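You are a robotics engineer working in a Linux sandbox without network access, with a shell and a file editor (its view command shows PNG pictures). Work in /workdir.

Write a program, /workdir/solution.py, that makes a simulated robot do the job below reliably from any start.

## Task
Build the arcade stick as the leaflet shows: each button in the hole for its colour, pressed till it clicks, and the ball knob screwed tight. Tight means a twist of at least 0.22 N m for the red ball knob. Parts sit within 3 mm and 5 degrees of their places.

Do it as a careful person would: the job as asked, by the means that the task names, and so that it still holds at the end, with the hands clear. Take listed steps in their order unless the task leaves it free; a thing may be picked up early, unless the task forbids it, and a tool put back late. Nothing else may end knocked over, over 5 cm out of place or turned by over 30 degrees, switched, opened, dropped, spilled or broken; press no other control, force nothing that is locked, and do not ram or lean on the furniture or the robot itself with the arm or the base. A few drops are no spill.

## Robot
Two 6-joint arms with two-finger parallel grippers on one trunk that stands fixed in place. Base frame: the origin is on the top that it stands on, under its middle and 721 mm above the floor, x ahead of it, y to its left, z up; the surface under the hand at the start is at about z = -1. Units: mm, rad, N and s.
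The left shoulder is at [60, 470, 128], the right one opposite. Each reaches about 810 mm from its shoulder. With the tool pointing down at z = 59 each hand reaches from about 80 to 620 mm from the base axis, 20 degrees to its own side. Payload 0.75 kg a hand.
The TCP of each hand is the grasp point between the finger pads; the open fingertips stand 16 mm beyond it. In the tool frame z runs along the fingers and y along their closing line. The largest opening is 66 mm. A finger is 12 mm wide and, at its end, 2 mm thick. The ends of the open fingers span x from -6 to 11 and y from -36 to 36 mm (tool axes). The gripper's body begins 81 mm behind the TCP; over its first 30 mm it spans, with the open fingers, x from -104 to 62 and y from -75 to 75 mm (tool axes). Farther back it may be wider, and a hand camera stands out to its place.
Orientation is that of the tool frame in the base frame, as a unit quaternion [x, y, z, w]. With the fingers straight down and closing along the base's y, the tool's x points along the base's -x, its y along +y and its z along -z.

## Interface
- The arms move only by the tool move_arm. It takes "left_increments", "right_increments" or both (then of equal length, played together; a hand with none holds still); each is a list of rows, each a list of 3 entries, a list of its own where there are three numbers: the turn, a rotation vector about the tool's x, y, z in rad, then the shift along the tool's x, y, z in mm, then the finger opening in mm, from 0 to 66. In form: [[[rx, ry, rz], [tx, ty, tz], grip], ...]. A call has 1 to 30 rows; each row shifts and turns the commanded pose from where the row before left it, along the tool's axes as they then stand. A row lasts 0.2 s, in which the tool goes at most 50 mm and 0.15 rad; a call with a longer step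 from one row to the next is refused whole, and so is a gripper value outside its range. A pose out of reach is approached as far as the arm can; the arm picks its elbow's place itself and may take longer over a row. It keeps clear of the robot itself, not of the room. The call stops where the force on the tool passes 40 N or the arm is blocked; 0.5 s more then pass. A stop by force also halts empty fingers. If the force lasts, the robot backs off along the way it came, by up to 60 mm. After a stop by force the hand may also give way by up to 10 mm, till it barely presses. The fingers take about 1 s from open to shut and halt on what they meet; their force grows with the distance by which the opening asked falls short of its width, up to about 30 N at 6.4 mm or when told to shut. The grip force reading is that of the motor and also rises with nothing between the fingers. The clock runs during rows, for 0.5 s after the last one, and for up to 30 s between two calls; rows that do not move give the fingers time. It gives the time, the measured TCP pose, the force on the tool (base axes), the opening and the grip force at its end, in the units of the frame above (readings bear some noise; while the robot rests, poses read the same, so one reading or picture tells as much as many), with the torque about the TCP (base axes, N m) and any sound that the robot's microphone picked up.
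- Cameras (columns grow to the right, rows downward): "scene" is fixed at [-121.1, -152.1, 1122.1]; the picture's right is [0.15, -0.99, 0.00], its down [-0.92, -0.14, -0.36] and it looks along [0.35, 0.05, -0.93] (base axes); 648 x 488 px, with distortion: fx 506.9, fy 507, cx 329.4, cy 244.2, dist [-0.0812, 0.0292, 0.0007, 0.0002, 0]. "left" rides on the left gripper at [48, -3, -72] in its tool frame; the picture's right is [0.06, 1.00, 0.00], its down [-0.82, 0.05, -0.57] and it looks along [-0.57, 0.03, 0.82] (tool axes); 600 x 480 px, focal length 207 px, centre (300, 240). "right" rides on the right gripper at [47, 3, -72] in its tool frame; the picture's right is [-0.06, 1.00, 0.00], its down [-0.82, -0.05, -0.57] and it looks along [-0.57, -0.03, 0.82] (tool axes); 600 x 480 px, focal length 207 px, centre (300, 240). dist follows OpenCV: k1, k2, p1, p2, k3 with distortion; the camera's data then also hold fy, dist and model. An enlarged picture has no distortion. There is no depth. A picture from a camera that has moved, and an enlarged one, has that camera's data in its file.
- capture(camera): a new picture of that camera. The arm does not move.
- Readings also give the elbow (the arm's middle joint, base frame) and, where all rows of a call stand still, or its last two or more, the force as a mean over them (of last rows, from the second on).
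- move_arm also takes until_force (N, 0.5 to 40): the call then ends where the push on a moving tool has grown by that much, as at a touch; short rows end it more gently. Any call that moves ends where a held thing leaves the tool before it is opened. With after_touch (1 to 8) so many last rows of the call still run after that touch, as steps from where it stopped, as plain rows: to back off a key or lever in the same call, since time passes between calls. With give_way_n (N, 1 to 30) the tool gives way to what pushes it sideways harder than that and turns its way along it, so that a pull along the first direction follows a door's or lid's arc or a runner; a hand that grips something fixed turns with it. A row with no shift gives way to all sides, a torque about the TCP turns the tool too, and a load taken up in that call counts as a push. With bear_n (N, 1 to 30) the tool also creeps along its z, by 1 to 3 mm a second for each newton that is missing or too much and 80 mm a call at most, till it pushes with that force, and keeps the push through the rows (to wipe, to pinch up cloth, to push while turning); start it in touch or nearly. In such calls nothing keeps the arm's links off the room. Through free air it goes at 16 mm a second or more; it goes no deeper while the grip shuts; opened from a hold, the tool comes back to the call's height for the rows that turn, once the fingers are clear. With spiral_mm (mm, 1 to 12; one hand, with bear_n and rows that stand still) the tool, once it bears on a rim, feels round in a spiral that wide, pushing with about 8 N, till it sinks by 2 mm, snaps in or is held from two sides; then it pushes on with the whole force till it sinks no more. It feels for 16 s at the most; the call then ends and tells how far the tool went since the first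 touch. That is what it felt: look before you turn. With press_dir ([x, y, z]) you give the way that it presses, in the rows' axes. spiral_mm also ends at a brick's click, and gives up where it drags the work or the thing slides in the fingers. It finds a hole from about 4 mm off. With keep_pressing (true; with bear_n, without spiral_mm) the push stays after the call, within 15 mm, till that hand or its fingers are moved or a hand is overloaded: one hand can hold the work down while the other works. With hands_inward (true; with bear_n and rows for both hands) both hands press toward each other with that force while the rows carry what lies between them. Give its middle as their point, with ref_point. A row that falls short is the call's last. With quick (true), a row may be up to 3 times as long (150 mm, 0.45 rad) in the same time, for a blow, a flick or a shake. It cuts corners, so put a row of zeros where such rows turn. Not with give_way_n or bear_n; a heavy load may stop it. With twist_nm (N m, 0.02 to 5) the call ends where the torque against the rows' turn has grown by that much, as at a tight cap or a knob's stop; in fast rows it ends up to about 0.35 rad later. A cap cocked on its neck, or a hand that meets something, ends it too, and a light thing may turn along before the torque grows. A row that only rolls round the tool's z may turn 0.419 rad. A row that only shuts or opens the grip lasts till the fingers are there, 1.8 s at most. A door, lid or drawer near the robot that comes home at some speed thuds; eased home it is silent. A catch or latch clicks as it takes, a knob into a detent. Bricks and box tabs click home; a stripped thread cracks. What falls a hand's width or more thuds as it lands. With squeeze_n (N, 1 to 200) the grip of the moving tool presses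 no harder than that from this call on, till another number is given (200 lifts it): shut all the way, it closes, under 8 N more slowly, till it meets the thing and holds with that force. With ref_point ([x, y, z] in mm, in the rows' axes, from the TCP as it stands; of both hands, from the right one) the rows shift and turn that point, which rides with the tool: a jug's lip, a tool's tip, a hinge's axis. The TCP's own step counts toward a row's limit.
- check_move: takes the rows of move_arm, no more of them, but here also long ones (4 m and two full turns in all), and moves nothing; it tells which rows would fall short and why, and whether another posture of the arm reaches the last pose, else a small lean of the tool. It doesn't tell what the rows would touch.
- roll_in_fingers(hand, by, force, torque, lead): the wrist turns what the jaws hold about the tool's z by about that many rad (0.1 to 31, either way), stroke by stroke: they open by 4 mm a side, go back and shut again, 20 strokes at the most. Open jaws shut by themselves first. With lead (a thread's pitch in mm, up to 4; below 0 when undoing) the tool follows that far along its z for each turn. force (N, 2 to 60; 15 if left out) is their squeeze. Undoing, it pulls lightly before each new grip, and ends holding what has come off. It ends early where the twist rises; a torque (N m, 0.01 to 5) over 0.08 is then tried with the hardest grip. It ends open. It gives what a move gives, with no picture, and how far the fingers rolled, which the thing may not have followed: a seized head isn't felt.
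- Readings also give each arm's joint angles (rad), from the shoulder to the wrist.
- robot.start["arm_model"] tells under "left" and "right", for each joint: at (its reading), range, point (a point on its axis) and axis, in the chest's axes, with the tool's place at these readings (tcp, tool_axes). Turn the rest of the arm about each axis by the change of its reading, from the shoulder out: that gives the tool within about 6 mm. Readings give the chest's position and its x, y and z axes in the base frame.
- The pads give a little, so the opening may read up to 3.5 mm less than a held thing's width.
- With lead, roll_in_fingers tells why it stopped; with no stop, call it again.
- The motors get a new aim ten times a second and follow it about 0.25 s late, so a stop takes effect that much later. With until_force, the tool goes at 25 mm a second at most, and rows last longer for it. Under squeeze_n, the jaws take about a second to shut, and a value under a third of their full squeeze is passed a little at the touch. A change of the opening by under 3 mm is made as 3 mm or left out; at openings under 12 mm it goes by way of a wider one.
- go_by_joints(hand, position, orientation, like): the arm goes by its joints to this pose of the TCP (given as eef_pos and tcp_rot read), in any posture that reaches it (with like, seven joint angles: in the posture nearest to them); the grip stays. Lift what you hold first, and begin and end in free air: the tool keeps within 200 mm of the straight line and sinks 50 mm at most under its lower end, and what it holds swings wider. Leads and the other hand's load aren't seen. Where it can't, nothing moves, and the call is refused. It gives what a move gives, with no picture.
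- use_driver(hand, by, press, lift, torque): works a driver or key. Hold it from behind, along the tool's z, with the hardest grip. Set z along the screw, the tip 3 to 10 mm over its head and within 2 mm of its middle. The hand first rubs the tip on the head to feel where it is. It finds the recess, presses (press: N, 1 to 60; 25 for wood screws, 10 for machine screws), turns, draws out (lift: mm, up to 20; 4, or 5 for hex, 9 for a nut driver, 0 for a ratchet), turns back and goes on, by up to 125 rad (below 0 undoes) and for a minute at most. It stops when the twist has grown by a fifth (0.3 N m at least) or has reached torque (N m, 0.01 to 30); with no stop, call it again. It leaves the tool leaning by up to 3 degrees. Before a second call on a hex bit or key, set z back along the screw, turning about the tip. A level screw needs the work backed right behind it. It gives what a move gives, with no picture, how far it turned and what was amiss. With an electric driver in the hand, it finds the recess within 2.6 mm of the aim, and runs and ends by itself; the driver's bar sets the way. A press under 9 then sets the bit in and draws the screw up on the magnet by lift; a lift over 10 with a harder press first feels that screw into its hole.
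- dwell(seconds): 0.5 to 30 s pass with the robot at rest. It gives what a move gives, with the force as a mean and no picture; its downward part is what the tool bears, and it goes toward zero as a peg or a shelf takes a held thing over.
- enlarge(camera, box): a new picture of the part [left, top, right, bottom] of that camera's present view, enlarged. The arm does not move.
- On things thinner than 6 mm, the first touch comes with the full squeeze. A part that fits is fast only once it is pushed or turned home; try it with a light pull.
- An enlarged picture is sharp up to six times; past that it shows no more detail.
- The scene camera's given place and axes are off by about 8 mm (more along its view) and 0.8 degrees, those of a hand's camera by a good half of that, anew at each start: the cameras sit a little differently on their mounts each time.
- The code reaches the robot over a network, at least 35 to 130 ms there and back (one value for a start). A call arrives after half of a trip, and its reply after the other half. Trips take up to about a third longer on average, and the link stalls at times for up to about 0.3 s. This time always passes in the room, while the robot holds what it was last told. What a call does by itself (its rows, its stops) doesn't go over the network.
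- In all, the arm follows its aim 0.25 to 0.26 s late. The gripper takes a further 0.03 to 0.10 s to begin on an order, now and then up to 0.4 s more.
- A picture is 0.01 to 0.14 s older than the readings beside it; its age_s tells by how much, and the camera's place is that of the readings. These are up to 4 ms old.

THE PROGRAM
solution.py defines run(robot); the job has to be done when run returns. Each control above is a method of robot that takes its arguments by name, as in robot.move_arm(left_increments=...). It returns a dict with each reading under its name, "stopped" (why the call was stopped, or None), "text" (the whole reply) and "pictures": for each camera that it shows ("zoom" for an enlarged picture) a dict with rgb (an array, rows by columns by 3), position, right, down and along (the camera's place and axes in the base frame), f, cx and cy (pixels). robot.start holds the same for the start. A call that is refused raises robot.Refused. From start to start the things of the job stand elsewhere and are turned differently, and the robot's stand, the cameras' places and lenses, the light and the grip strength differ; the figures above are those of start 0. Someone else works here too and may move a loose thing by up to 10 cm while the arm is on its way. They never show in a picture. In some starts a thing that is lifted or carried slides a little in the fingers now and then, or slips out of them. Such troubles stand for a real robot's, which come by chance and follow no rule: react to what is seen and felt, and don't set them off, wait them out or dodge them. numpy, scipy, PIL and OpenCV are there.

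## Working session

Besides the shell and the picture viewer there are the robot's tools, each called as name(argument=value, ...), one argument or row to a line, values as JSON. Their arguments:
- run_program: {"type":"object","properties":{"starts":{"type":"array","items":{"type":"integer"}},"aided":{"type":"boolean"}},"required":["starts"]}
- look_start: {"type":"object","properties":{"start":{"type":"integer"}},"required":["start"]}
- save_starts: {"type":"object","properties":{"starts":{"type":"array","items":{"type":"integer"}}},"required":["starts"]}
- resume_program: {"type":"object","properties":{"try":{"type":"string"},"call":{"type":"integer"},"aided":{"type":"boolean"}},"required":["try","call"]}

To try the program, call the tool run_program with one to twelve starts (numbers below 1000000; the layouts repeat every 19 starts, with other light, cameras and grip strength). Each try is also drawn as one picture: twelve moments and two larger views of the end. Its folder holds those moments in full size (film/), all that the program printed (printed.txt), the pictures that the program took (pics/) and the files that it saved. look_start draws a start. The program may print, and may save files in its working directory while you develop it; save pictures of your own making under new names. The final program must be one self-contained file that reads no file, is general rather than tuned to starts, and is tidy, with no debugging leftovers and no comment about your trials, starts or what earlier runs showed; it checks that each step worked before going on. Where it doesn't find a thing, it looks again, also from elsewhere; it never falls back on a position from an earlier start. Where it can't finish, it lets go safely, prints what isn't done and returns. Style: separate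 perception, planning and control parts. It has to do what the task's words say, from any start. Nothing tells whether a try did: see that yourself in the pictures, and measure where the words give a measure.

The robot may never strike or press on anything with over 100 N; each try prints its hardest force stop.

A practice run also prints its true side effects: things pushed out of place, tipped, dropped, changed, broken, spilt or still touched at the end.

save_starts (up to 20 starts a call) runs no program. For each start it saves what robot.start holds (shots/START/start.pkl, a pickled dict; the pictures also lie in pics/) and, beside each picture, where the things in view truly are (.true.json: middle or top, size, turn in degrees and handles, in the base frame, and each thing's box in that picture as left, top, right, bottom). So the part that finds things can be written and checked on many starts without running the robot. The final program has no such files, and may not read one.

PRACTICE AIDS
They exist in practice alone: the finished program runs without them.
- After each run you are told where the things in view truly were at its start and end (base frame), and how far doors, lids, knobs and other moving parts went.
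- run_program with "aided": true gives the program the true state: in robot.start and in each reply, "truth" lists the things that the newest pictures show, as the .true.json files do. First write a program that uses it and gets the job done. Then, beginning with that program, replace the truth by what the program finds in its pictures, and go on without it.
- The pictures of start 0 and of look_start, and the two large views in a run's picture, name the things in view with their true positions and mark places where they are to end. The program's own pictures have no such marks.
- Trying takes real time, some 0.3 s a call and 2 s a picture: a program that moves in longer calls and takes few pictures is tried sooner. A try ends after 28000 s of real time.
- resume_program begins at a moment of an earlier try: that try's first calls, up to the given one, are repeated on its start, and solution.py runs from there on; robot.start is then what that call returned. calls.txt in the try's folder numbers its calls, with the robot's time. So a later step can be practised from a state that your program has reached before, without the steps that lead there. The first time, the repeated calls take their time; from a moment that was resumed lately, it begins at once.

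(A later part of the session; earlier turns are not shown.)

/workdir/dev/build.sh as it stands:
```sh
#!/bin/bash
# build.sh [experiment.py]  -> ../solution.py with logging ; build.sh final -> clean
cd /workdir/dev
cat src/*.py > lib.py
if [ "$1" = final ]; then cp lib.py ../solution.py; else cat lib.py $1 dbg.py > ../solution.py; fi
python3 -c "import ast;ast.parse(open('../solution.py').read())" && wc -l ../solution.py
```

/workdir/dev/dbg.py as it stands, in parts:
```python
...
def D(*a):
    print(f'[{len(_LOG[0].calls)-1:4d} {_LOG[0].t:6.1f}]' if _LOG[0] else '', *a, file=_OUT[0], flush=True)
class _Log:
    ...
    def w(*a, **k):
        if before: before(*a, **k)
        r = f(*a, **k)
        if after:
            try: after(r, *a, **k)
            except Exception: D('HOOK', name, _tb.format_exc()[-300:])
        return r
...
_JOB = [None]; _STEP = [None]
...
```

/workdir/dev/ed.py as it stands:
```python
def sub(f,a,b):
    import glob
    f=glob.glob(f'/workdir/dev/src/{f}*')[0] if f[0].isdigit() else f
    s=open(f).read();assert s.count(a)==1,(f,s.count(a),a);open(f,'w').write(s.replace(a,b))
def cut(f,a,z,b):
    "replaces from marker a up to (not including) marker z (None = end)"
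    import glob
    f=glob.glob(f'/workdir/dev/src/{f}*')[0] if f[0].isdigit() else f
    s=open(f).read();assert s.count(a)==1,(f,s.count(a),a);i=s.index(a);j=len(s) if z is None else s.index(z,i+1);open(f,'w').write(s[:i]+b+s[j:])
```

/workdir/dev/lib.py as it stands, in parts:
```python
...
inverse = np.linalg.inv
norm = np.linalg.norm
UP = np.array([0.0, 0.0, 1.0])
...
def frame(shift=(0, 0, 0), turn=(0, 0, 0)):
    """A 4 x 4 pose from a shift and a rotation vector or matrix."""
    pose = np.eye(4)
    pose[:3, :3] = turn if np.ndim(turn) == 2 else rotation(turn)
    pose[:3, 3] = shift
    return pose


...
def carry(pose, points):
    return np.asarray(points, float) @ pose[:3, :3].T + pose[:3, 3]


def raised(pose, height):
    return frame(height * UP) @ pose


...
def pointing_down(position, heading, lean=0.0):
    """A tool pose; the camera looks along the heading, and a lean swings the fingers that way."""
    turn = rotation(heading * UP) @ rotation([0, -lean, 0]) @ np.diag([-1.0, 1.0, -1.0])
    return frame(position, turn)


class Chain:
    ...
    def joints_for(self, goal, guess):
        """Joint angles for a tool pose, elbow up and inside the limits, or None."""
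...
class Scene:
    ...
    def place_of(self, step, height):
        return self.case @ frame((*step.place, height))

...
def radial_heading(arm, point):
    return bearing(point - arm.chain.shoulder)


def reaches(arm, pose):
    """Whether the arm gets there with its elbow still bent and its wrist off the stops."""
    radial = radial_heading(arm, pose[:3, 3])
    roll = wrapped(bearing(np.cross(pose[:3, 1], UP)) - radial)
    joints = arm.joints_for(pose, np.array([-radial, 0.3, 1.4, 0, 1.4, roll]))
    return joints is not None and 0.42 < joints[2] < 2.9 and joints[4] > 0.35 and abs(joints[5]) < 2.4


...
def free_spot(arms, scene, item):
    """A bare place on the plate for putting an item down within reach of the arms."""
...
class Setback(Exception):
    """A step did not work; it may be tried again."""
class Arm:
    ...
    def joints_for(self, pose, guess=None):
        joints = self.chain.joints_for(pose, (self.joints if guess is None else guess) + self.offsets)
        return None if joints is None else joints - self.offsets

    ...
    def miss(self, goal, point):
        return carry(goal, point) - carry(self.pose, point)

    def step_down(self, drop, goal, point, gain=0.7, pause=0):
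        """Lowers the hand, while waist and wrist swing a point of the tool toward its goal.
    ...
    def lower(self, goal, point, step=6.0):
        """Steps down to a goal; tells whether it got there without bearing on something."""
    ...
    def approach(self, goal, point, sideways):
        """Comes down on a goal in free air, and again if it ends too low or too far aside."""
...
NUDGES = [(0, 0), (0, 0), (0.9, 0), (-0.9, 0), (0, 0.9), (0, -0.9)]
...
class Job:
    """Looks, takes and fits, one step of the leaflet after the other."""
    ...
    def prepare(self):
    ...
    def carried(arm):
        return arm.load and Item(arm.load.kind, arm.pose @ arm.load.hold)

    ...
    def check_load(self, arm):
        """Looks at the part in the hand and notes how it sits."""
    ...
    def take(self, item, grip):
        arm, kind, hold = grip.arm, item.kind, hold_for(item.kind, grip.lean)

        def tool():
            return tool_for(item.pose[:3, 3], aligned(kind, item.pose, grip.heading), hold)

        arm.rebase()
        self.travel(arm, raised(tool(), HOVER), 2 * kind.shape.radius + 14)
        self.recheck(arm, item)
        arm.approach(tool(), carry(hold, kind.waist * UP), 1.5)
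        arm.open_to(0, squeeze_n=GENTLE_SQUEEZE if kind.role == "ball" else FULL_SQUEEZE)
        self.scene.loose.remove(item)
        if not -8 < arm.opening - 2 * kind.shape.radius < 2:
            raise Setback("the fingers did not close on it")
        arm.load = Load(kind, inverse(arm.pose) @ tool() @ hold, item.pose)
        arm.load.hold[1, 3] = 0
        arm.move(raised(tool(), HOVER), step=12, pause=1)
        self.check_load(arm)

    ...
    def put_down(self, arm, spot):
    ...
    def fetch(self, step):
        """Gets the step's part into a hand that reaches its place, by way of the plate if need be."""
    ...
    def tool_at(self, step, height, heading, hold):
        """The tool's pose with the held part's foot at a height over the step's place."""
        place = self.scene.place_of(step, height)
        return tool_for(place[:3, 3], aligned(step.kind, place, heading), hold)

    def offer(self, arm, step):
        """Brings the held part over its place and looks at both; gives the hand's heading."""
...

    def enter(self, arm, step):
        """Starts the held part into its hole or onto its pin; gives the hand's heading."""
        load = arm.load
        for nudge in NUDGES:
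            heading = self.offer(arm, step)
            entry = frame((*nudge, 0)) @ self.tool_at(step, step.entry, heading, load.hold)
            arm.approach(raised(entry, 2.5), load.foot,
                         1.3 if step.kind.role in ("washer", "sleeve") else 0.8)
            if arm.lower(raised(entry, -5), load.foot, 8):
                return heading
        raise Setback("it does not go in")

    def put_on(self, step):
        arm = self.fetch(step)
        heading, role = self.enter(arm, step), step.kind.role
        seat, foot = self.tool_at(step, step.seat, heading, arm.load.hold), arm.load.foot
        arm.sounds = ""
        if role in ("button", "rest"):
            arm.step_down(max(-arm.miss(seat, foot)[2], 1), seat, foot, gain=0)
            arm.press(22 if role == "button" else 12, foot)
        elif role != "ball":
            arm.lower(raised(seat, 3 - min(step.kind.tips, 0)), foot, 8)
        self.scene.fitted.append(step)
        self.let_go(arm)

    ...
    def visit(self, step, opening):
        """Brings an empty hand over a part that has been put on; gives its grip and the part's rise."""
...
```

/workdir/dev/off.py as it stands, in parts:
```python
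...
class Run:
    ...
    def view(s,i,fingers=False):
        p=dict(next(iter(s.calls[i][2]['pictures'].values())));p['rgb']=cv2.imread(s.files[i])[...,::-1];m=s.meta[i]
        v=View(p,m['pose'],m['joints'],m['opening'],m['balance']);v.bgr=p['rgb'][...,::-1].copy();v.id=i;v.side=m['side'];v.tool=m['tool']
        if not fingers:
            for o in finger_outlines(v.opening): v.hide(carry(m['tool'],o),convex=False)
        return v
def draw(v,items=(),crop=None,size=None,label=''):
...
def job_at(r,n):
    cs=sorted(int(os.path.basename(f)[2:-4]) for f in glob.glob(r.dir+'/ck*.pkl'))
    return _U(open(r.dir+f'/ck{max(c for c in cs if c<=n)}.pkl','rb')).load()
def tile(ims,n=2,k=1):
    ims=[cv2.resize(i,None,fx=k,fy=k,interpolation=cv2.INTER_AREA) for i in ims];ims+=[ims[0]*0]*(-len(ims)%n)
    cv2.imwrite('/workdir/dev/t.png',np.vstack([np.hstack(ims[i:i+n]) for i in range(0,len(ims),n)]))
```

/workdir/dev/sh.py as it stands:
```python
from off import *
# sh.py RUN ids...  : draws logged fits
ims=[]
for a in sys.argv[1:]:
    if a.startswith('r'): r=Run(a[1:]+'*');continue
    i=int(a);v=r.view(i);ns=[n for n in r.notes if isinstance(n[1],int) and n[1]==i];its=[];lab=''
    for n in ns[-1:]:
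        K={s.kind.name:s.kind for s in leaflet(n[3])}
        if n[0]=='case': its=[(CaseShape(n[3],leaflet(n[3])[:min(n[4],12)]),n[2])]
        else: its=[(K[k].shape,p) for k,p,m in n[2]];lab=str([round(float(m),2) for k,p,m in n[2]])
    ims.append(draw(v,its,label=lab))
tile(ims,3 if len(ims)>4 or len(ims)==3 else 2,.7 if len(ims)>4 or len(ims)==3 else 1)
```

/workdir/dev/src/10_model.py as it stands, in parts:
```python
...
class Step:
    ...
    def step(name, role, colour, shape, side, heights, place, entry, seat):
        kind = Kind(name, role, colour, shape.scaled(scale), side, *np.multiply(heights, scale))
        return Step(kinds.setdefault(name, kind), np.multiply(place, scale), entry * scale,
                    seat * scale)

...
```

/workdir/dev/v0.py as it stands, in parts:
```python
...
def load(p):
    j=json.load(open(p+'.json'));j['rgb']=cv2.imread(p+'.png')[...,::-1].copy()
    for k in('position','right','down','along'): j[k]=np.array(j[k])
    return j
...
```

```bash
cd /workdir/dev; cat > q9.py <<'E'
from off import *
r=Run('022_start11');job=job_at(r,999);sc=job.scene;arm=job.arms['right']
print(arm.chain.points,arm.chain.axes[0],arm.chain.home,arm.joints)
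for x,y in ((77,-215),(65,-271),(133,-290),(100,-280),(40,-260)):
  t=pointing_down((x,y,40),1.5);rad=radial_heading(arm,t[:3,3])
  print(x,y,round(rad,2),[arm.joints_for(t,np.array([s*rad,j1,j2,0,1.4,0])) for s,j1,j2 in ((-1,.3,1.4),(1,.3,1.4))])
E
python3 q9.py
```

```text
[[  60.  -470.    80. ]
 [  60.  -470.   128. ]
 [ 169.9 -321.1  371.5]
 [ 287.3 -162.1  402.3]
 [ 346.   -82.6  417.6]
 [ 345.1  -83.8  312.9]] [0. 0. 1.] [0.93 0.45 0.96 0.   1.74 0.93] [1.32 0.79 0.8  0.01 1.54 0.67]
77 -215 1.5 [None, array([ 1.51, -0.11,  2.38,  0.  ,  0.89, -0.01])]
65 -271 1.55 [None, array([ 1.55, -0.29,  2.56,  0.  ,  0.89,  0.03])]
133 -290 1.19 [array([ 1.19, -0.31,  2.58,  0.  ,  0.89, -0.33]), array([ 1.19, -0.31,  2.58,  0.  ,  0.89, -0.33])]
100 -280 1.36 [array([ 1.37, -0.31,  2.58,  0.  ,  0.89, -0.15]), array([ 1.37, -0.31,  2.58,  0.  ,  0.89, -0.15])]
40 -260 1.67 [None, array([ 1.67, -0.25,  2.52,  0.  ,  0.88,  0.15])]
```

```bash
cd /workdir/dev; python3 - <<'E'
from ed import *
sub('30','np.array([-radial, 0.3, 1.4, 0, 1.4, roll])','np.array([radial, 0.3, 1.4, 0, 1.4, -roll])')
cut('50','    def enter(','        seat, foot = ','''    def enter(self, arm, step, entry):
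        """Starts the held part into its hole or onto its pin; tells whether it went."""
        role, foot = step.kind.role, arm.load.foot
        arm.approach(raised(entry, 2.5), foot, 1.3 if role in ("washer", "sleeve") else 0.8)
        if role != "ball":
            return arm.lower(raised(entry, -5), foot, 8)
        arm.step_down(4.5 - arm.miss(entry, foot)[2], entry, foot, gain=0.5)
        self.check_load(arm)
        return (self.carried(arm).pose - self.scene.place_of(step, step.entry))[2, 3] < -1.7

    def put_on(self, step):
        role = step.kind.role
        for nudge in NUDGES:
            arm = self.fetch(step)
            heading = self.offer(arm, step)
            entry = self.tool_at(step, step.entry, heading, arm.load.hold)
            if self.enter(arm, step, frame((*nudge, 0)) @ entry):
                break
            if role == "ball":
                # A push rolls the ball in the fingers; on its flat it stands up straight again.
                self.put_down(arm, free_spot([arm], self.scene, self.carried(arm)))
        else:
            raise Setback("it does not go in")
''')
sub('50','carry(hold, kind.waist * UP), 1.5)','carry(hold, kind.waist * UP), 0.7 if kind.role == "ball" else 1.5)')
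E
./build.sh; W=130 ./lg 022_start6 500 540 'parts|take|loose'; python3 sh.py r022_start6 $(./lg 022_start6 500 800 'loose' | cut -d' ' -f1 | head -3)
```

```text
1904 ../solution.py
503 parts 503 [('ball knob',323,36,35,1.0)]
503 take left [323.5,36.2,34.7] heading -48.7 lean 0.0
506 loose 506 1.0 d [0.5,0.4,2] over board 38.5
```

View /workdir/dev/t.png

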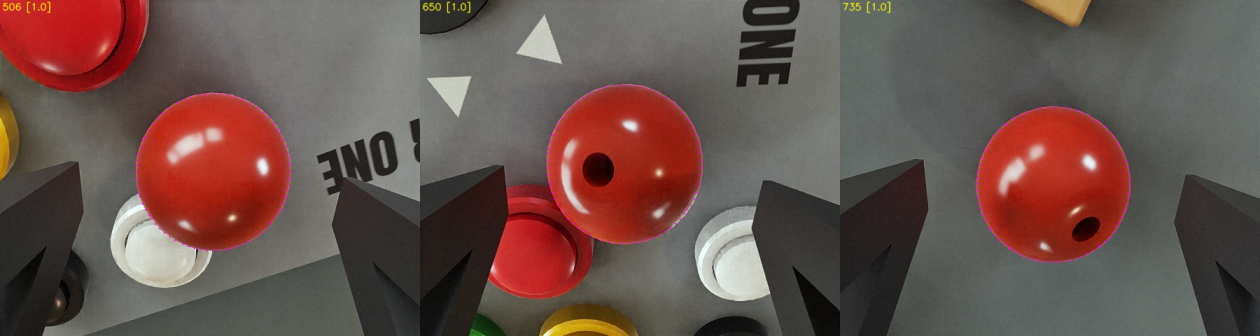

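```bash
cd /workdir/dev; W=130 ./lg 022_start6 500 820 'loose|STOP'; W=100 ./lg 022_start6 512 545 'held|down 7|down [0-3]\.' | sed 's/err \[[^]]*\]//' | head -20; python3 - <<'E'
from off import *
for run in ('019*','018*','017*','022_start6'):
  r=Run(run);last=None;k=0
  for i,c in enumerate(r.calls):
    for t in c[2].get('truth') or []:
        if 'ball' in t['name'] and (last is None or abs(t['tilt']-last)>8) and k<5: last=t['tilt'];k+=1;print(run,i,t['centre'],t['size'],t['tilt'],t['foot_top_z'])
r=Run('022_start6');ims=[]
for i in (650,735):
    v=r.view(i);n=[n for n in r.notes if isinstance(n[1],int) and n[1]==i][-1];p=n[2][0][1]
    ims.append(draw(v,[],(carry(p,14.4*UP),20),400))
tile(ims,2)
E
```

```text
506 loose 506 1.0 d [0.5,0.4,2] over board 38.5
650 loose 650 1.0 d [-0.2,2.1,2.3] over board 39.0
735 loose 735 1.0 d [1.4,-2,3.3] over board -4.6
514 held 514 0.96 waist [-0.3,0.4,2.4] tilt [0.3,0.1] open 29.4
516 held 516 0.98 waist [-0.3,0.4,2.3] tilt [0.3,0.1] open 29.4
521 down 7.8  F [-0,-1,7] foot [0.7,-1.3,41.4] 
522 down 3.2  F [-0,-1,8] foot [1.2,-1.9,40.6] 
523 down 2.4  F [0,-1,10] foot [1.1,-1.9,40.2] 
525 held 525 0.96 waist [-2.3,0.3,-0.8] tilt [0.3,0.1] open 28.8
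529 down 7.4  F [0,0,2] foot [-0.3,0.6,44.7] 
532 held 532 1.0 waist [-2.4,0.3,-0.9] tilt [0.3,0.1] open 28.8
537 down 7.6  F [2,-2,9] foot [2.2,-0.7,41.8] 
538 down 3.6  F [2,-2,10] foot [3.3,-0.7,40.7] 
540 held 540 1.0 waist [-3.5,0.6,-3.7] tilt [0.3,0.1] open 27.6
543 down 7.1  F [1,-0,3] foot [-0.5,0.1,53.4] 
544 down 7.7  F [-0,1,1] foot [-1.5,0.8,45.2] 
019* 0 [171.0, 312.0, 19.0] [33.0, 33.0, 31.0] 0 [3.0, 34.0]
017* 0 [171.0, 312.0, 19.0] [33.0, 33.0, 31.0] 0 [3.0, 34.0]
017* 37 [219.0, 67.0, 96.0] [33.0, 33.0, 31.0] 14 [75.0, 116.0]
017* 39 [374.0, -75.0, 13.0] [33.0, 33.0, 31.0] 84 [-12.0, 38.0]
017* 40 [409.0, -143.0, 11.0] [33.0, 33.0, 31.0] 52 [-14.0, 36.0]
```

View /workdir/dev/t.png

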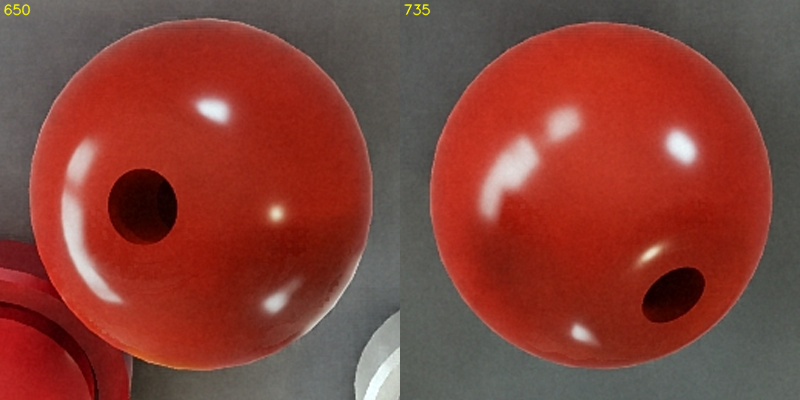

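```bash
cd /workdir/dev; cat > e3.py <<'E'
def run(robot):
    job=Job(robot);job.prepare();step=job.steps[-1];_JOB[0]=job;_STEP[0]=step
    for a in (0,.17,-.3):
        arm=job.fetch(step);w=frame(step.kind.waist*UP)
        arm.load.hold=arm.load.hold@w@frame(turn=(0,a,0))@inverse(w)
        job.put_down(arm,free_spot([arm],job.scene,job.carried(arm)));D('EXP put',a)
    job.put_on(step);D('EXP rise',job.visit(step,50)[1])
E
./build.sh e3.py; cat > sl.py <<'E'
from off import *
# slides in the fingers, per run
for d in sorted(glob.glob('/workdir/runs/'+sys.argv[1]+'*')):
    r=Run(os.path.basename(d));o=[]
    for n in r.notes:
        if n[0]=='held':
            h=inverse(n[4])@n[2][0][1];s=(h-n[5])[2,3];t=np.degrees(norm(h[:3,2]-n[5][:3,2]))
            if abs(s)>1.8 or t>5 or n[2][0][2]<.6: o.append(f"{n[1]}:{n[2][0][0][:9]} {s:.1f}mm {t:.0f}d m{n[2][0][2]:.1f}")
    print(os.path.basename(d),o[:7])
E
python3 sl.py 022
```

```text
1911 ../solution.py
022_start10 ['103:small bla -1.3mm 17d m0.9', '366:large blu -0.6mm 7d m1.0']
022_start11 ['155:small whi -0.8mm 6d m1.0']
022_start2 ['415:large yel -0.1mm 0d m0.5']
022_start4 []
022_start6 ['116:small bla -1.9mm 0d m0.9', '142:small whi 3.0mm 0d m1.0', '525:ball knob -3.1mm 0d m1.0', '540:ball knob -2.8mm 0d m1.0', '574:ball knob -1.8mm 0d m1.0', '675:ball knob -4.4mm 0d m1.0', '690:ball knob -1.9mm 0d m0.9']
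022_start9 []
```

run_program(
  starts=[6,4],
  aided=true,
)

```text
start 6: the program ran to its end; ended at 157 s after 138 calls; force stops 0; side effects: none; picture: runs/024_start6/film.png
truly, at the start (base frame, mm): arcade stick case middle [261.0, 31.0, 36.0], turned -114.0 degrees; wrist rest middle [396.0, 338.0, 6.0], turned -98.0 degrees; dust washer middle [318.0, 301.0, 7.0], turned -98.0 degrees; shaft sleeve middle [326.0, 353.0, 13.0], turned -98.0 degrees; small white button middle [237.0, 338.0, 15.0], turned -98.0 degrees; small black button middle [250.0, 429.0, 15.0], turned -98.0 degrees; small black button middle [230.0, 293.0, 15.0], turned -98.0 degrees; small white button middle [244.0, 384.0, 15.0], turned -98.0 degrees; large red button middle [172.0, -293.0, 15.0], turned -100.0 degrees; large yellow button middle [121.0, -166.0, 15.0], turned -100.0 degrees; large blue button middle [254.0, -249.0, 15.0], turned -100.0 degrees; large green button middle [100.0, -280.0, 15.0], turned -100.0 degrees; large blue button middle [193.0, -179.0, 15.0], turned -100.0 degrees; large green button middle [265.0, -192.0, 15.0], turned -100.0 degrees; large red button middle [111.0, -223.0, 15.0], turned -100.0 degrees; large yellow button middle [183.0, -236.0, 15.0], turned -100.0 degrees
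truly, at the end (base frame, mm): arcade stick case middle [261.0, 31.0, 36.0], turned -114.0 degrees; wrist rest middle [396.0, 338.0, 6.0], turned -98.0 degrees; dust washer middle [318.0, 301.0, 7.0], turned -98.0 degrees; small white button middle [236.0, 338.0, 15.0], turned -98.0 degrees; small black button middle [249.0, 429.0, 15.0], turned -98.0 degrees; small black button middle [230.0, 293.0, 15.0], turned -98.0 degrees; small white button middle [243.0, 384.0, 15.0], turned -98.0 degrees; large red button middle [172.0, -293.0, 15.0], turned -100.0 degrees; large yellow button middle [121.0, -166.0, 15.0], turned -100.0 degrees; large blue button middle [254.0, -249.0, 15.0], turned -100.0 degrees; large green button middle [100.0, -280.0, 15.0], turned -100.0 degrees; large blue button middle [193.0, -179.0, 15.0], turned -100.0 degrees; large green button middle [265.0, -192.0, 15.0], turned -100.0 degrees; large red button middle [111.0, -223.0, 15.0], turned -100.0 degrees; large yellow button middle [183.0, -236.0, 15.0], turned -100.0 degrees; red ball knob middle [297.0, 112.0, 92.0], turned -50.0 degrees
calls 139 sim 156.6 real 167 cpu 13

start 4: the program ran to its end; ended at 175 s after 144 calls; force stops 0; side effects: none; picture: runs/024_start4/film.png
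truly, at the start (base frame, mm): arcade stick case middle [342.0, -26.0, 40.0], turned -76.0 degrees; wrist rest middle [393.0, 309.0, 8.0], turned -82.0 degrees; dust washer middle [321.0, 247.0, 9.0], turned -82.0 degrees; shaft sleeve middle [314.0, 304.0, 15.0], turned -82.0 degrees; small white button middle [224.0, 261.0, 17.0], turned -82.0 degrees; small black button middle [211.0, 362.0, 17.0], turned -82.0 degrees; small black button middle [230.0, 211.0, 17.0], turned -82.0 degrees; small white button middle [217.0, 311.0, 17.0], turned -82.0 degrees; large red button middle [380.0, -391.0, 16.0], turned -81.0 degrees; large yellow button middle [291.0, -282.0, 16.0], turned -81.0 degrees; large blue button middle [441.0, -320.0, 16.0], turned -81.0 degrees; large green button middle [310.0, -402.0, 16.0], turned -81.0 degrees; large blue button middle [361.0, -271.0, 16.0], turned -81.0 degrees; large green button middle [431.0, -259.0, 16.0], turned -81.0 degrees; large red button middle [300.0, -342.0, 16.0], turned -81.0 degrees; large yellow button middle [370.0, -331.0, 16.0], turned -81.0 degrees
truly, at the end (base frame, mm): arcade stick case middle [342.0, -26.0, 40.0], turned -76.0 degrees; wrist rest middle [392.0, 310.0, 8.0], turned -82.0 degrees; dust washer middle [321.0, 247.0, 9.0], turned -82.0 degrees; shaft sleeve middle [313.0, 304.0, 15.0], turned -82.0 degrees; large red button middle [380.0, -391.0, 16.0], turned -81.0 degrees; large yellow button middle [291.0, -282.0, 16.0], turned -81.0 degrees; large blue button middle [441.0, -320.0, 16.0], turned -81.0 degrees; large green button middle [310.0, -402.0, 16.0], turned -81.0 degrees; large blue button middle [361.0, -271.0, 16.0], turned -81.0 degrees; large green button middle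 [431.0, -259.0, 16.0], turned -81.0 degrees; large red button middle [300.0, -342.0, 16.0], turned -81.0 degrees; large yellow button middle [370.0, -331.0, 16.0], turned -81.0 degrees; red ball knob middle [319.0, 68.0, 102.0], turned -113.0 degrees; button board middle [384.0, -329.0, -5.0], turned -81.0 degrees; lever parts board middle [293.0, 296.0, 4.0], turned -82.0 degrees
calls 145 sim 174.3 real 179 cpu 14
```

```bash
cd /workdir/dev; for s in 6 4; do W=100 ./lg 024_start$s 0 9999 'EXP|SETB|Error|loose|held'; done
```

```text
51 loose 51 1.0 d [0.6,0.9,4.1] over board 3.0
59 held 59 0.96 waist [3.2,0.1,8.7] tilt [-0,0.1] open 32.2
61 held 61 0.98 waist [3.1,0.1,8.7] tilt [-0,0.1] open 32.2
67 EXP put 0
70 loose 70 1.0 d [0.2,-0.5,1.7] over board 40.1
78 held 78 0.98 waist [2.9,0.1,6.7] tilt [0,-0.1] open 31.9
80 held 80 0.98 waist [2.8,0.1,6.7] tilt [-9.7,-0.1] open 31.9
88 EXP put 0.17
91 loose 91 0.99 d [-0.1,-1,1.6] over board 40.0
99 held 99 0.98 waist [3.3,0.1,7.2] tilt [-0,-0.1] open 32.2
101 held 101 1.0 waist [3.3,0.1,7.3] tilt [16.9,-0] open 32.2
108 EXP put -0.3
111 loose 111 0.99 d [-0.2,5.6,1.7] over board 40.1
121 held 121 0.98 waist [3.1,0.1,6.9] tilt [0.3,-0.2] open 31.9
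123 held 123 0.98 waist [3.1,0.1,6.8] tilt [0.3,-0.2] open 31.9
132 held 132 1.0 waist [3.1,0.1,6.9] tilt [0.3,-0.2] open 31.9
138 EXP rise 6.65237163681013
53 loose 53 1.0 d [-0.2,0.6,1.7] over board 0.9
61 held 61 0.98 waist [2.8,0,7] tilt [0.1,-0.2] open 34.8
63 held 63 0.98 waist [2.8,0,7.1] tilt [0.1,-0.2] open 34.8
70 EXP put 0
73 loose 73 1.0 d [-0.1,-0.5,0.1] over board 42.3
81 held 81 1.0 waist [2.8,0,5.5] tilt [-0.1,0.1] open 34.5
83 held 83 1.0 waist [2.7,0.1,5.6] tilt [-9.8,0.1] open 34.5
91 EXP put 0.17
94 loose 94 1.0 d [-0.2,-0.2,0.2] over board 42.4
102 held 102 1.0 waist [2.9,0.1,6.3] tilt [0.1,0] open 34.5
104 held 104 0.98 waist [2.9,0,6.3] tilt [17,0] open 34.5
111 EXP put -0.3
114 loose 114 1.0 d [-0.4,5.9,0.2] over board 42.4
130 held 130 1.0 waist [2.7,0.1,7] tilt [0.4,0] open 35.5
132 held 132 1.0 waist [2.7,0.1,7] tilt [0.4,0] open 35.5
138 held 138 1.0 waist [2.6,0.1,7.2] tilt [0.4,0] open 35.5
144 EXP rise 7.488808785589441
```

```bash
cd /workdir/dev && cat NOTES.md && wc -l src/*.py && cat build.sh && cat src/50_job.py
```

```text
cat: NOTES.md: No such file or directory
```

```bash
cd /workdir/dev && cat src/40_control.py src/30_plan.py
```

```text
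# ======================================================================================
# Control
# ======================================================================================

class Setback(Exception):
    """A step did not work; it may be tried again."""


class Arm:
    """One arm with its gripper and camera, moved in calibrated coordinates.

    Each joint trails its command by a band that depends on the way it last turned. The arm
    keeps track of the command, learns these bands and leads the joints by them.
    """

    STIFFNESS = np.array([300.0, 250.0, 540.0, 130.0, 130.0, 60.0])  # N m per rad
    MARGIN = np.array([1.5, 5, 4, 0, 0, 0]) / 1000                # doubt of the bands' edges
    TOUCH = 9.0                                                   # N, well over the friction

    def __init__(self, robot, side):
        self.robot, self.side = robot, side
        self.outward = 1 if side == "left" else -1
        self.chain = Chain(robot.start["arm_model"][side], np.round(robot.start["chest position"]))
        self.offsets = np.zeros(6)
        self.balance = np.full(3, 4.0)
        self.command = self.chain.tool
        self.grip = min(WIDEST, robot.start[side + "_opening"])
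        self.play_band = np.array([[-3, -27, -16, -1.5, -4.5, -4.5], [3, 2, 1.5, 1.5, 6, 4.5]]) / 1000
        self.sounds = ""
        self.load = None
        self._read(robot.start)
        picture = robot.start["pictures"][side]
        self.mount = inverse(self.chain.tool) @ camera_pose(picture)
        self.lens = np.array([picture["f"], picture["cx"], picture["cy"]])

    def _call(self, control, **arguments):
        try:
            reply = control(**arguments)
        except self.robot.Refused as refusal:
            raise Setback(f"the robot refused: {refusal}") from refusal
        self.sounds += str(reply.get("heard") or "")
        return reply

    def _read(self, reply):
        self.reply = reply
        joints = np.array(reply[self.side + "_joint angles"])[Chain.JOINTS]
        tool, jacobian = self.chain.solve(joints)
        self.joints = joints + np.linalg.pinv(jacobian[:3]) @ (reply[self.side + "_eef_pos"]
                                                               - tool[:3, 3])
        self.opening = reply[self.side + "_opening"]
        self.twist = reply[self.side + "_torque"][2]
        self.force = np.array(reply.get(self.side + "_mean force", reply[self.side + "_force"]))

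    @property
    def pose(self):
        return self.chain.pose_at(self.joints + self.offsets)

    @property
    def snapped(self):
        return "snap" in self.sounds or "click" in self.sounds

    @property
    def lead(self):
        """How far each joint's command is ahead of the joint."""
        commanded = self.chain.joints_for(self.command, self.joints)
        return np.zeros(6) if commanded is None else commanded - self.joints

    def bands(self, joints):
        """The leads at which the joints turn back and on; the shoulder's grow with its load."""
        return self.play_band - np.outer((0.023, 0.006), np.eye(6)[1]) * np.sin(joints[1])

    def joints_for(self, pose, guess=None):
        joints = self.chain.joints_for(pose, (self.joints if guess is None else guess) + self.offsets)
        return None if joints is None else joints - self.offsets

    def look(self, box=None, fingers=False):
        """A new picture, enlarged if a box is given; the fingers are masked unless wanted."""
        if box is None:
            picture = self._call(self.robot.capture, camera=self.side)["pictures"][self.side]
        else:
            picture = self._call(self.robot.enlarge, camera=self.side, box=box)["pictures"]["zoom"]
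        view = View(picture, self.pose @ self.mount, self.joints, self.opening, self.balance)
        if not fingers:
            for outline in finger_outlines(self.opening):
                view.hide(carry(self.pose, outline), convex=False)
        return view

    def look_closely(self, points, margin):
        """An enlarged picture that shows the points with so many mm round them."""
        local = carry(inverse(self.pose @ self.mount), points)
        pixels = self.lens[1:] + self.lens[0] * local[:, :2] / np.maximum(local[:, 2:], 20)
        size = np.ptp(pixels, axis=0) + 2 * margin * self.lens[0] / local[:, 2].mean()
        half = np.clip(max(size / (600, 480)), 0.25, 0.9) * np.array([300, 240])
        middle = np.clip((pixels.min(0) + pixels.max(0)) / 2, half, (600, 480) - half)
        return self.look(np.r_[middle - half, middle + half].round().astype(int).tolist())

    def play(self, commands, pause=0, turn=0.145, **options):
        """Sends commanded poses as rows; tells whether they ran without a stop."""
        poses = [self.command]
        for goal in commands:
            start, step = poses[-1], six(inverse(poses[-1]) @ goal)
            count = int(max(norm(step[:3]) / 48, norm(step[3:]) / turn)) + 1
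            poses += [between(start, goal, (k + 1) / count) for k in range(count)]
        poses += poses[-1:] * pause
        for first in range(0, len(poses) - 1, 30):
            batch = poses[first:first + 31]
            steps = [six(inverse(a) @ b) for a, b in zip(batch, batch[1:])]
            rows = [[step[3:].round(7).tolist(), step[:3].round(5).tolist(), float(self.grip)]
                    for step in steps]
            self._read(self._call(self.robot.move_arm, **{self.side + "_increments": rows}, **options))
            self.command = batch[-1]
            if self.reply["stopped"]:
                self.rebase()
                return False
        return True

    def follow(self, path, pause=0, **options):
        """Sends commanded joint angles."""
        return self.play([self.chain.pose_at(joints) for joints in path], pause, **options)

    def move(self, *goals, step=36.0, pause=0, grip=None):
        """Goes through the goals on straight lines in free air, by at most step mm a row."""
        start, joints, lead = self.pose, self.joints, self.lead
        path, run = [], np.zeros(6)
        for goal in goals:
            way = six(inverse(start) @ goal)
            count = int(max(norm(way[:3]) / step, norm(way[3:]) / 0.12)) + 1
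            for k in range(count):
                following = self.joints_for(between(start, goal, (k + 1) / count), joints)
                if following is None:
                    raise Setback(f"a pose is out of the {self.side} arm's reach")
                turn, joints, bands = following - joints, following, self.bands(following)
                run = np.where(run * turn > 0, run + turn, turn)
                lead = np.clip(lead + turn / 0.002 * (bands[1] - bands[0]), *bands)
                path.append(joints + lead)
            start = goal
        self.grip = self.grip if grip is None else float(np.clip(grip, 0, WIDEST))
        if not self.follow(path, pause):
            raise Setback(f"the {self.side} arm was stopped on its way")
        short = np.clip(joints - self.joints, -0.005, 0.005)
        self.play_band += 0.1 * short * np.array([run < -0.02, run > 0.02])

    def levers(self, point):
        """How a point of the tool shifts, and the tool turns, for a turn of each joint."""
        tool, jacobian = self.chain.solve(self.joints + self.offsets)
        jacobian[:3] += np.cross(jacobian[3:].T, tool[:3, :3] @ point).T
        return jacobian

    def miss(self, goal, point):
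        return carry(goal, point) - carry(self.pose, point)

    def step_down(self, drop, goal, point, gain=0.7, pause=0):
        """Lowers the hand, while waist and wrist swing a point of the tool toward its goal.

        The joints stick and slip, so they follow a small correction only as part of a real move.
        """
        levers = self.levers(point)
        turn = np.linalg.solve(levers, (0, 0, -drop, 0, 0, 0))
        steering = np.r_[self.miss(goal, point)[:2], six(goal @ inverse(self.pose))[5]]
        turn[[0, 4, 5]] += gain * np.linalg.solve(levers[[0, 1, 5]][:, [0, 4, 5]], steering)
        low, high = self.bands(self.joints) + np.outer((1, -1), self.MARGIN)
        lead = self.lead
        swing = np.r_[turn[0], max(turn[1], 0), turn[2], 0, 0, 0] / 0.0015 * abs(high - low)
        lead = np.clip(lead + swing, np.minimum(lead, low), np.maximum(lead, high))
        shares = np.linspace(0, 1, int(drop / 8) + 2)
        return self.follow([self.joints + lead + share * turn for share in shares], pause)

    def lower(self, goal, point, step=6.0):
        """Steps down to a goal; tells whether it got there without bearing on something."""
        gap = -self.miss(goal, point)[2]
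        for _ in range(20):
            if gap < 1.0:
                return True
            drop = gap / max(round(gap / step), 1)
            unstopped = self.step_down(drop, goal, point)
            before, gap = gap, -self.miss(goal, point)[2]
            if not unstopped or self.force[2] > self.TOUCH * (1 if before - gap < 0.7 * drop else 2):
                break
        return False

    def approach(self, goal, point, sideways):
        """Comes down on a goal in free air, and again if it ends too low or too far aside."""
        if norm(self.miss(goal, point)[:2]) > 3.5:
            self.move(raised(goal, max(-self.miss(goal, point)[2] - 8, 16)), step=12)
        for attempt in range(4):
            if attempt:
                self.move(raised(goal, 15), step=15)
            if not self.lower(goal, point):
                raise Setback(f"the {self.side} hand met something on its way down")
            miss = self.miss(goal, point)
            if norm(miss[:2]) < sideways and miss[2] < 2.2:
                return

    def press(self, force, point=FINGERTIP):
        """Bears down harder and harder up to this force, or till something snaps home."""
        for _ in range(2 + int(force / 4)):
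            if self.snapped or self.force[2] > force:
                return
            more = min(7, force + 3 - self.force[2])
            turn = -more * self.levers(point)[2] / 1000 / self.STIFFNESS
            if not self.follow([self.joints + self.lead + turn * share for share in (0.5, 1)], pause=2):
                return

    def spin(self, angle):
        """Rolls the wrist, clockwise from above; gives the twist against it."""
        self.play([self.command @ frame(turn=angle * share * UP) for share in (0.5, 1)], 2, 0.41)
        return self.twist

    def relax(self):
        """Takes the load off the motors, so that the hand rests where it is."""
        self.follow([self.joints + self.bands(self.joints).mean(0)])

    def open_to(self, opening, **options):
        self.grip = float(np.clip(opening, 0, WIDEST))
        self.play([], pause=2, **options)

    def rebase(self):
        """Sets the command anew where the arm stands, after calls that leave it unknown."""
        pose = self.chain.pose_at(self.joints + self.bands(self.joints).mean(0))
        self._read(self._call(
            self.robot.go_by_joints, hand=self.side, position=pose[:3, 3].tolist(),
            orientation=Rotation.from_matrix(pose[:3, :3]).as_quat().tolist(),
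            like=list(self.reply[self.side + "_joint angles"])))
        self.command = pose


# ======================================================================================
# Planning
# ======================================================================================

HOVER = 32.0            # a hand looks at a part from this far over its grip
OFFER = 20.0            # and at a held part's place from this far over the entry
CARRY_CLEARANCE = 16.0  # room left under a travelling hand or its load
LEANS = (0, 0.2, 0.35, 0.5, 0.65)
STANDS = [((0, 0), 60, 700), ((60, 470), 75, 160), ((60, -470), 75, 160)]


@dataclass
class Grip:
    """How a part is taken: by which arm, at what heading, and with what lean of the tool."""

    arm: object
    heading: float
    lean: float


def column(centre, radius, low, high):
    """Points on an upright cylinder."""
    heights = np.linspace(low, high, int((high - low) / max(6, radius / 3)) + 2)
    return RoundShape([(radius, z) for z in heights], DARK).hull() + (*centre[:2], 0)


def surface_points(item):
    if item.kind.role != "rest":
        return item.hull()
    grid = itertools.product(np.linspace(-0.5, 0.5, 29), np.linspace(-0.5, 0.5, 5), (0, 1))
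    return carry(item.pose, np.array(list(grid)) * item.kind.shape.size)


def obstacles(scene, without=None):
    """What a hand must keep clear of, as one cloud of points for each thing."""
    scale, plate = scene.scale, scene.case[2, 3]
    grid = itertools.product(np.linspace(-1, 1, 49), np.linspace(-1, 1, 35), (0,))
    clouds = [carry(scene.case, np.array(list(grid)) * (*PLATE_HALF, 0) * scale)]
    for place, height in [(SHAFT, SHAFT_HEIGHT)] + [(pin, PIN_HEIGHT) for pin in PINS]:
        clouds.append(column(carry(scene.case, np.r_[place, 0] * scale), 4.5, plate,
                             plate + height * scale))
    return clouds + [surface_points(item) for item in scene.loose + scene.assembled()
                     if item is not without]


def room_round_hand(points, tool, opening):
    """About how far the nearest of the points is from the hand."""
    x, y, z = carry(inverse(tool), points).T
    up, out = FINGERTIP[2] - z, abs(y) - opening / 2
    finger = np.max([-up, -out, (out - 1.9 - 0.44 * up) * 0.9, x - 8.7 - 0.2 * up,
                     (-1.1 - 0.38 * up - x) * 0.93, up - 100], axis=0)
    knuckle = np.max([42 - up, -out, out - 42, x - 22, -40 - x, up - 100], axis=0)
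    body = np.max([97 - up, abs(y) - 78, x - 62, -104 - x, up - 220], axis=0)
    camera = np.max([72 - up, abs(y) - 28, x - 85, 20 - x, up - 140], axis=0)
    return min(finger.min(), knuckle.min(), body.min(), camera.min())


def crowding(clouds, tool, opening):
    """A cost that grows as the hand, here or on its way down, gets near things."""
    rooms = np.array([min(room_round_hand(cloud, raised(tool, height), opening) for height in (0, 25))
                      for cloud in clouds])
    stands = np.array([room_round_hand(column(centre, radius, 0, height), tool, WIDEST)
                       for centre, radius, height in STANDS])
    return (np.sum(np.exp(-np.maximum(rooms, -4) / 2.5)) * 6
            + np.sum(np.exp(-np.maximum(stands, -40) / 10)) * 6)


def radial_heading(arm, point):
    return bearing(point - arm.chain.shoulder)


def reaches(arm, pose):
    """Whether the arm gets there with its elbow still bent and its wrist off the stops."""
    radial = radial_heading(arm, pose[:3, 3])
    roll = wrapped(bearing(np.cross(pose[:3, 1], UP)) - radial)
    joints = arm.joints_for(pose, np.array([radial, 0.3, 1.4, 0, 1.4, -roll]))
    return joints is not None and 0.42 < joints[2] < 2.9 and joints[4] > 0.35 and abs(joints[5]) < 2.4


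def hold_for(kind, lean):
    """A part's pose in the tool frame when it is gripped as planned."""
    depth = max(kind.waist - kind.tips - 4.9 * abs(np.sin(lean)), 1.0) / np.cos(lean)
    return (frame(FINGERTIP - depth * np.array([0.1, 0, 1]))
            @ inverse(pointing_down(kind.waist * UP, 0, lean)))


def tool_for(position, heading, hold):
    """The tool's pose at which a held part stands upright at a position."""
    return frame(position, heading * UP) @ inverse(hold)


def aligned(kind, pose, heading):
    """The heading itself for a turned part; for the bar, the nearest one along it."""
    if kind.role != "rest":
        return heading
    return heading + wrapped(2 * (bearing(pose[:, 0]) - heading)) / 2


def headings_for(arm, kind, pose):
    if kind.role == "rest":
        return wrapped(bearing(pose[:, 0]) + np.array([0, np.pi]))
    return radial_heading(arm, pose[:3, 3]) + np.radians(np.arange(-120, 121, 10))


def best_grip(arm, kind, pose, hold, clouds, margin, rise, liked):
    """The heading at which a hand best holds an upright part at a pose, with its cost, or None.

    The fingers open by margin beyond the part, and the hand has to reach rise mm over it.
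    """
    options = []
    for heading in headings_for(arm, kind, pose):
        tool = tool_for(pose[:3, 3], heading, hold)
        if reaches(arm, tool) and reaches(arm, raised(tool, rise)):
            cost = crowding(clouds, tool, 2 * kind.shape.radius + margin)
            options.append((cost + 0.7 * wrapped(heading - liked) ** 2, heading))
    return min(options, default=None)


def pick_heading(arm, scene, item, lean):
    """The heading for taking an upright part, or None; the hand's bulk is kept off the far edge."""
    liked = (radial_heading(arm, item.middle) - 2 * arm.outward * np.pi / 2) / 3
    best = best_grip(arm, item.kind, item.pose, hold_for(item.kind, lean), obstacles(scene, item),
                     14, HOVER, liked)
    return best[1] if best and best[0] < 25 else None


def place_heading(arm, scene, kind, pose, hold, rise):
    best = best_grip(arm, kind, pose, hold, obstacles(scene), 8, rise,
                     radial_heading(arm, pose[:3, 3]))


def fitting_heading(arm, scene, step, hold):
    return place_heading(arm, scene, step.kind, scene.place_of(step, step.seat + 1), hold,
                         step.entry - step.seat + OFFER)


def plan_direct(arms, scene, item, step, leans):
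    """A grip that takes the item straight to its place, or None."""
    for lean, arm in itertools.product(leans, arms):
        if fitting_heading(arm, scene, step, hold_for(item.kind, lean)) is not None:
            heading = pick_heading(arm, scene, item, lean)
            if heading is not None:
                return Grip(arm, heading, lean)
    return None


def plan_relay(arms, scene, item, spot):
    """A grip that takes the item to a spot from which it can be taken anew, or None."""
    for lean, arm in itertools.product(LEANS, arms):
        heading = pick_heading(arm, scene, item, lean)
        if None not in (heading, place_heading(arm, scene, item.kind, spot,
                                               hold_for(item.kind, lean), OFFER)):
            return Grip(arm, heading, lean)
    return None


def plan_visit(arms, scene, step):
    """A grip with which an empty hand gets at a part that has been put on, or None."""
    for lean, arm in itertools.product(LEANS, arms):
        heading = place_heading(arm, scene, step.kind,
                                scene.place_of(step, step.seat + step.kind.shape.height - step.kind.tips),
                                hold_for(step.kind, lean), HOVER)
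        if heading is not None:
            return Grip(arm, heading, lean)
    return None


def free_spot(arms, scene, item):
    """A bare place on the plate for putting an item down within reach of the arms."""
    things = np.vstack(obstacles(scene, item)[1:] + scene.openings())[:, :2]

    def cost(spot):
        room = norm(things - spot[:2], axis=1).min() - item.kind.shape.radius
        stretch = max(norm((spot - arm.chain.shoulder)[:2]) for arm in arms)
        return max(stretch, 500) / 40 + 30 * np.exp(-room / 8)

    places = itertools.product(np.arange(-115, 116, 10), np.arange(-72, 73, 8), (0,))
    return frame(min(carry(scene.case, np.array(list(places)) * scene.scale), key=cost))


def looking_at(arm, target, distance, heading, lean=0.0, ahead=0.12):
    """A tool pose whose camera has the target the angle ahead off the tool's axis."""
    tool = pointing_down((0, 0, 0), heading, lean)
    tool = tool @ frame(-arm.mount[:3, 3] - distance * np.array([-np.sin(ahead), 0, np.cos(ahead)]))
    axis = unit(np.cross(target - arm.chain.shoulder, UP))
    poses = [frame(target, swing * axis) @ tool for swing in np.arange(0, 1, 0.08)]
    return next((pose for pose in poses if reaches(arm, raised(pose, 15))), None)


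def within_reach(arm, pose):
    """The pose, drawn in toward the shoulder as far as it must be."""
    inward = unit((arm.chain.shoulder - pose[:3, 3]) * (1, 1, 0))
    poses = [frame(inward * pull) @ pose for pull in range(0, 200, 4)]
    return next((near for near in poses if reaches(arm, near)), pose)


def route(arm, scene, goal, load=None):
    """Waypoints to a goal that take the hand and its load over whatever is on the way."""
    start = arm.pose
    lowest = carry(start, FINGERTIP)[2] - 3
    width = 55.0
    if load:
        lowest = min(lowest, load.hull()[:, 2].min())
        width = max(width, norm((load.hull() - start[:3, 3])[:, :2], axis=1).max() + 15)
    points = np.vstack(obstacles(scene))
    way, offsets = (goal - start)[:2, 3], points[:, :2] - start[:2, 3]
    shares = np.clip(offsets @ way / (way @ way + 1e-9), 0, 1)
    near = norm(offsets - shares[:, None] * way, axis=1) < width
    top = points[near, 2].max(initial=scene.board + 36 * scene.scale)
    height = top + CARRY_CLEARANCE + start[2, 3] - lowest
    return [within_reach(arm, at_height(pose, height)) for pose in (start, goal)
            if pose[2, 3] < height - 2] + [goal]
```

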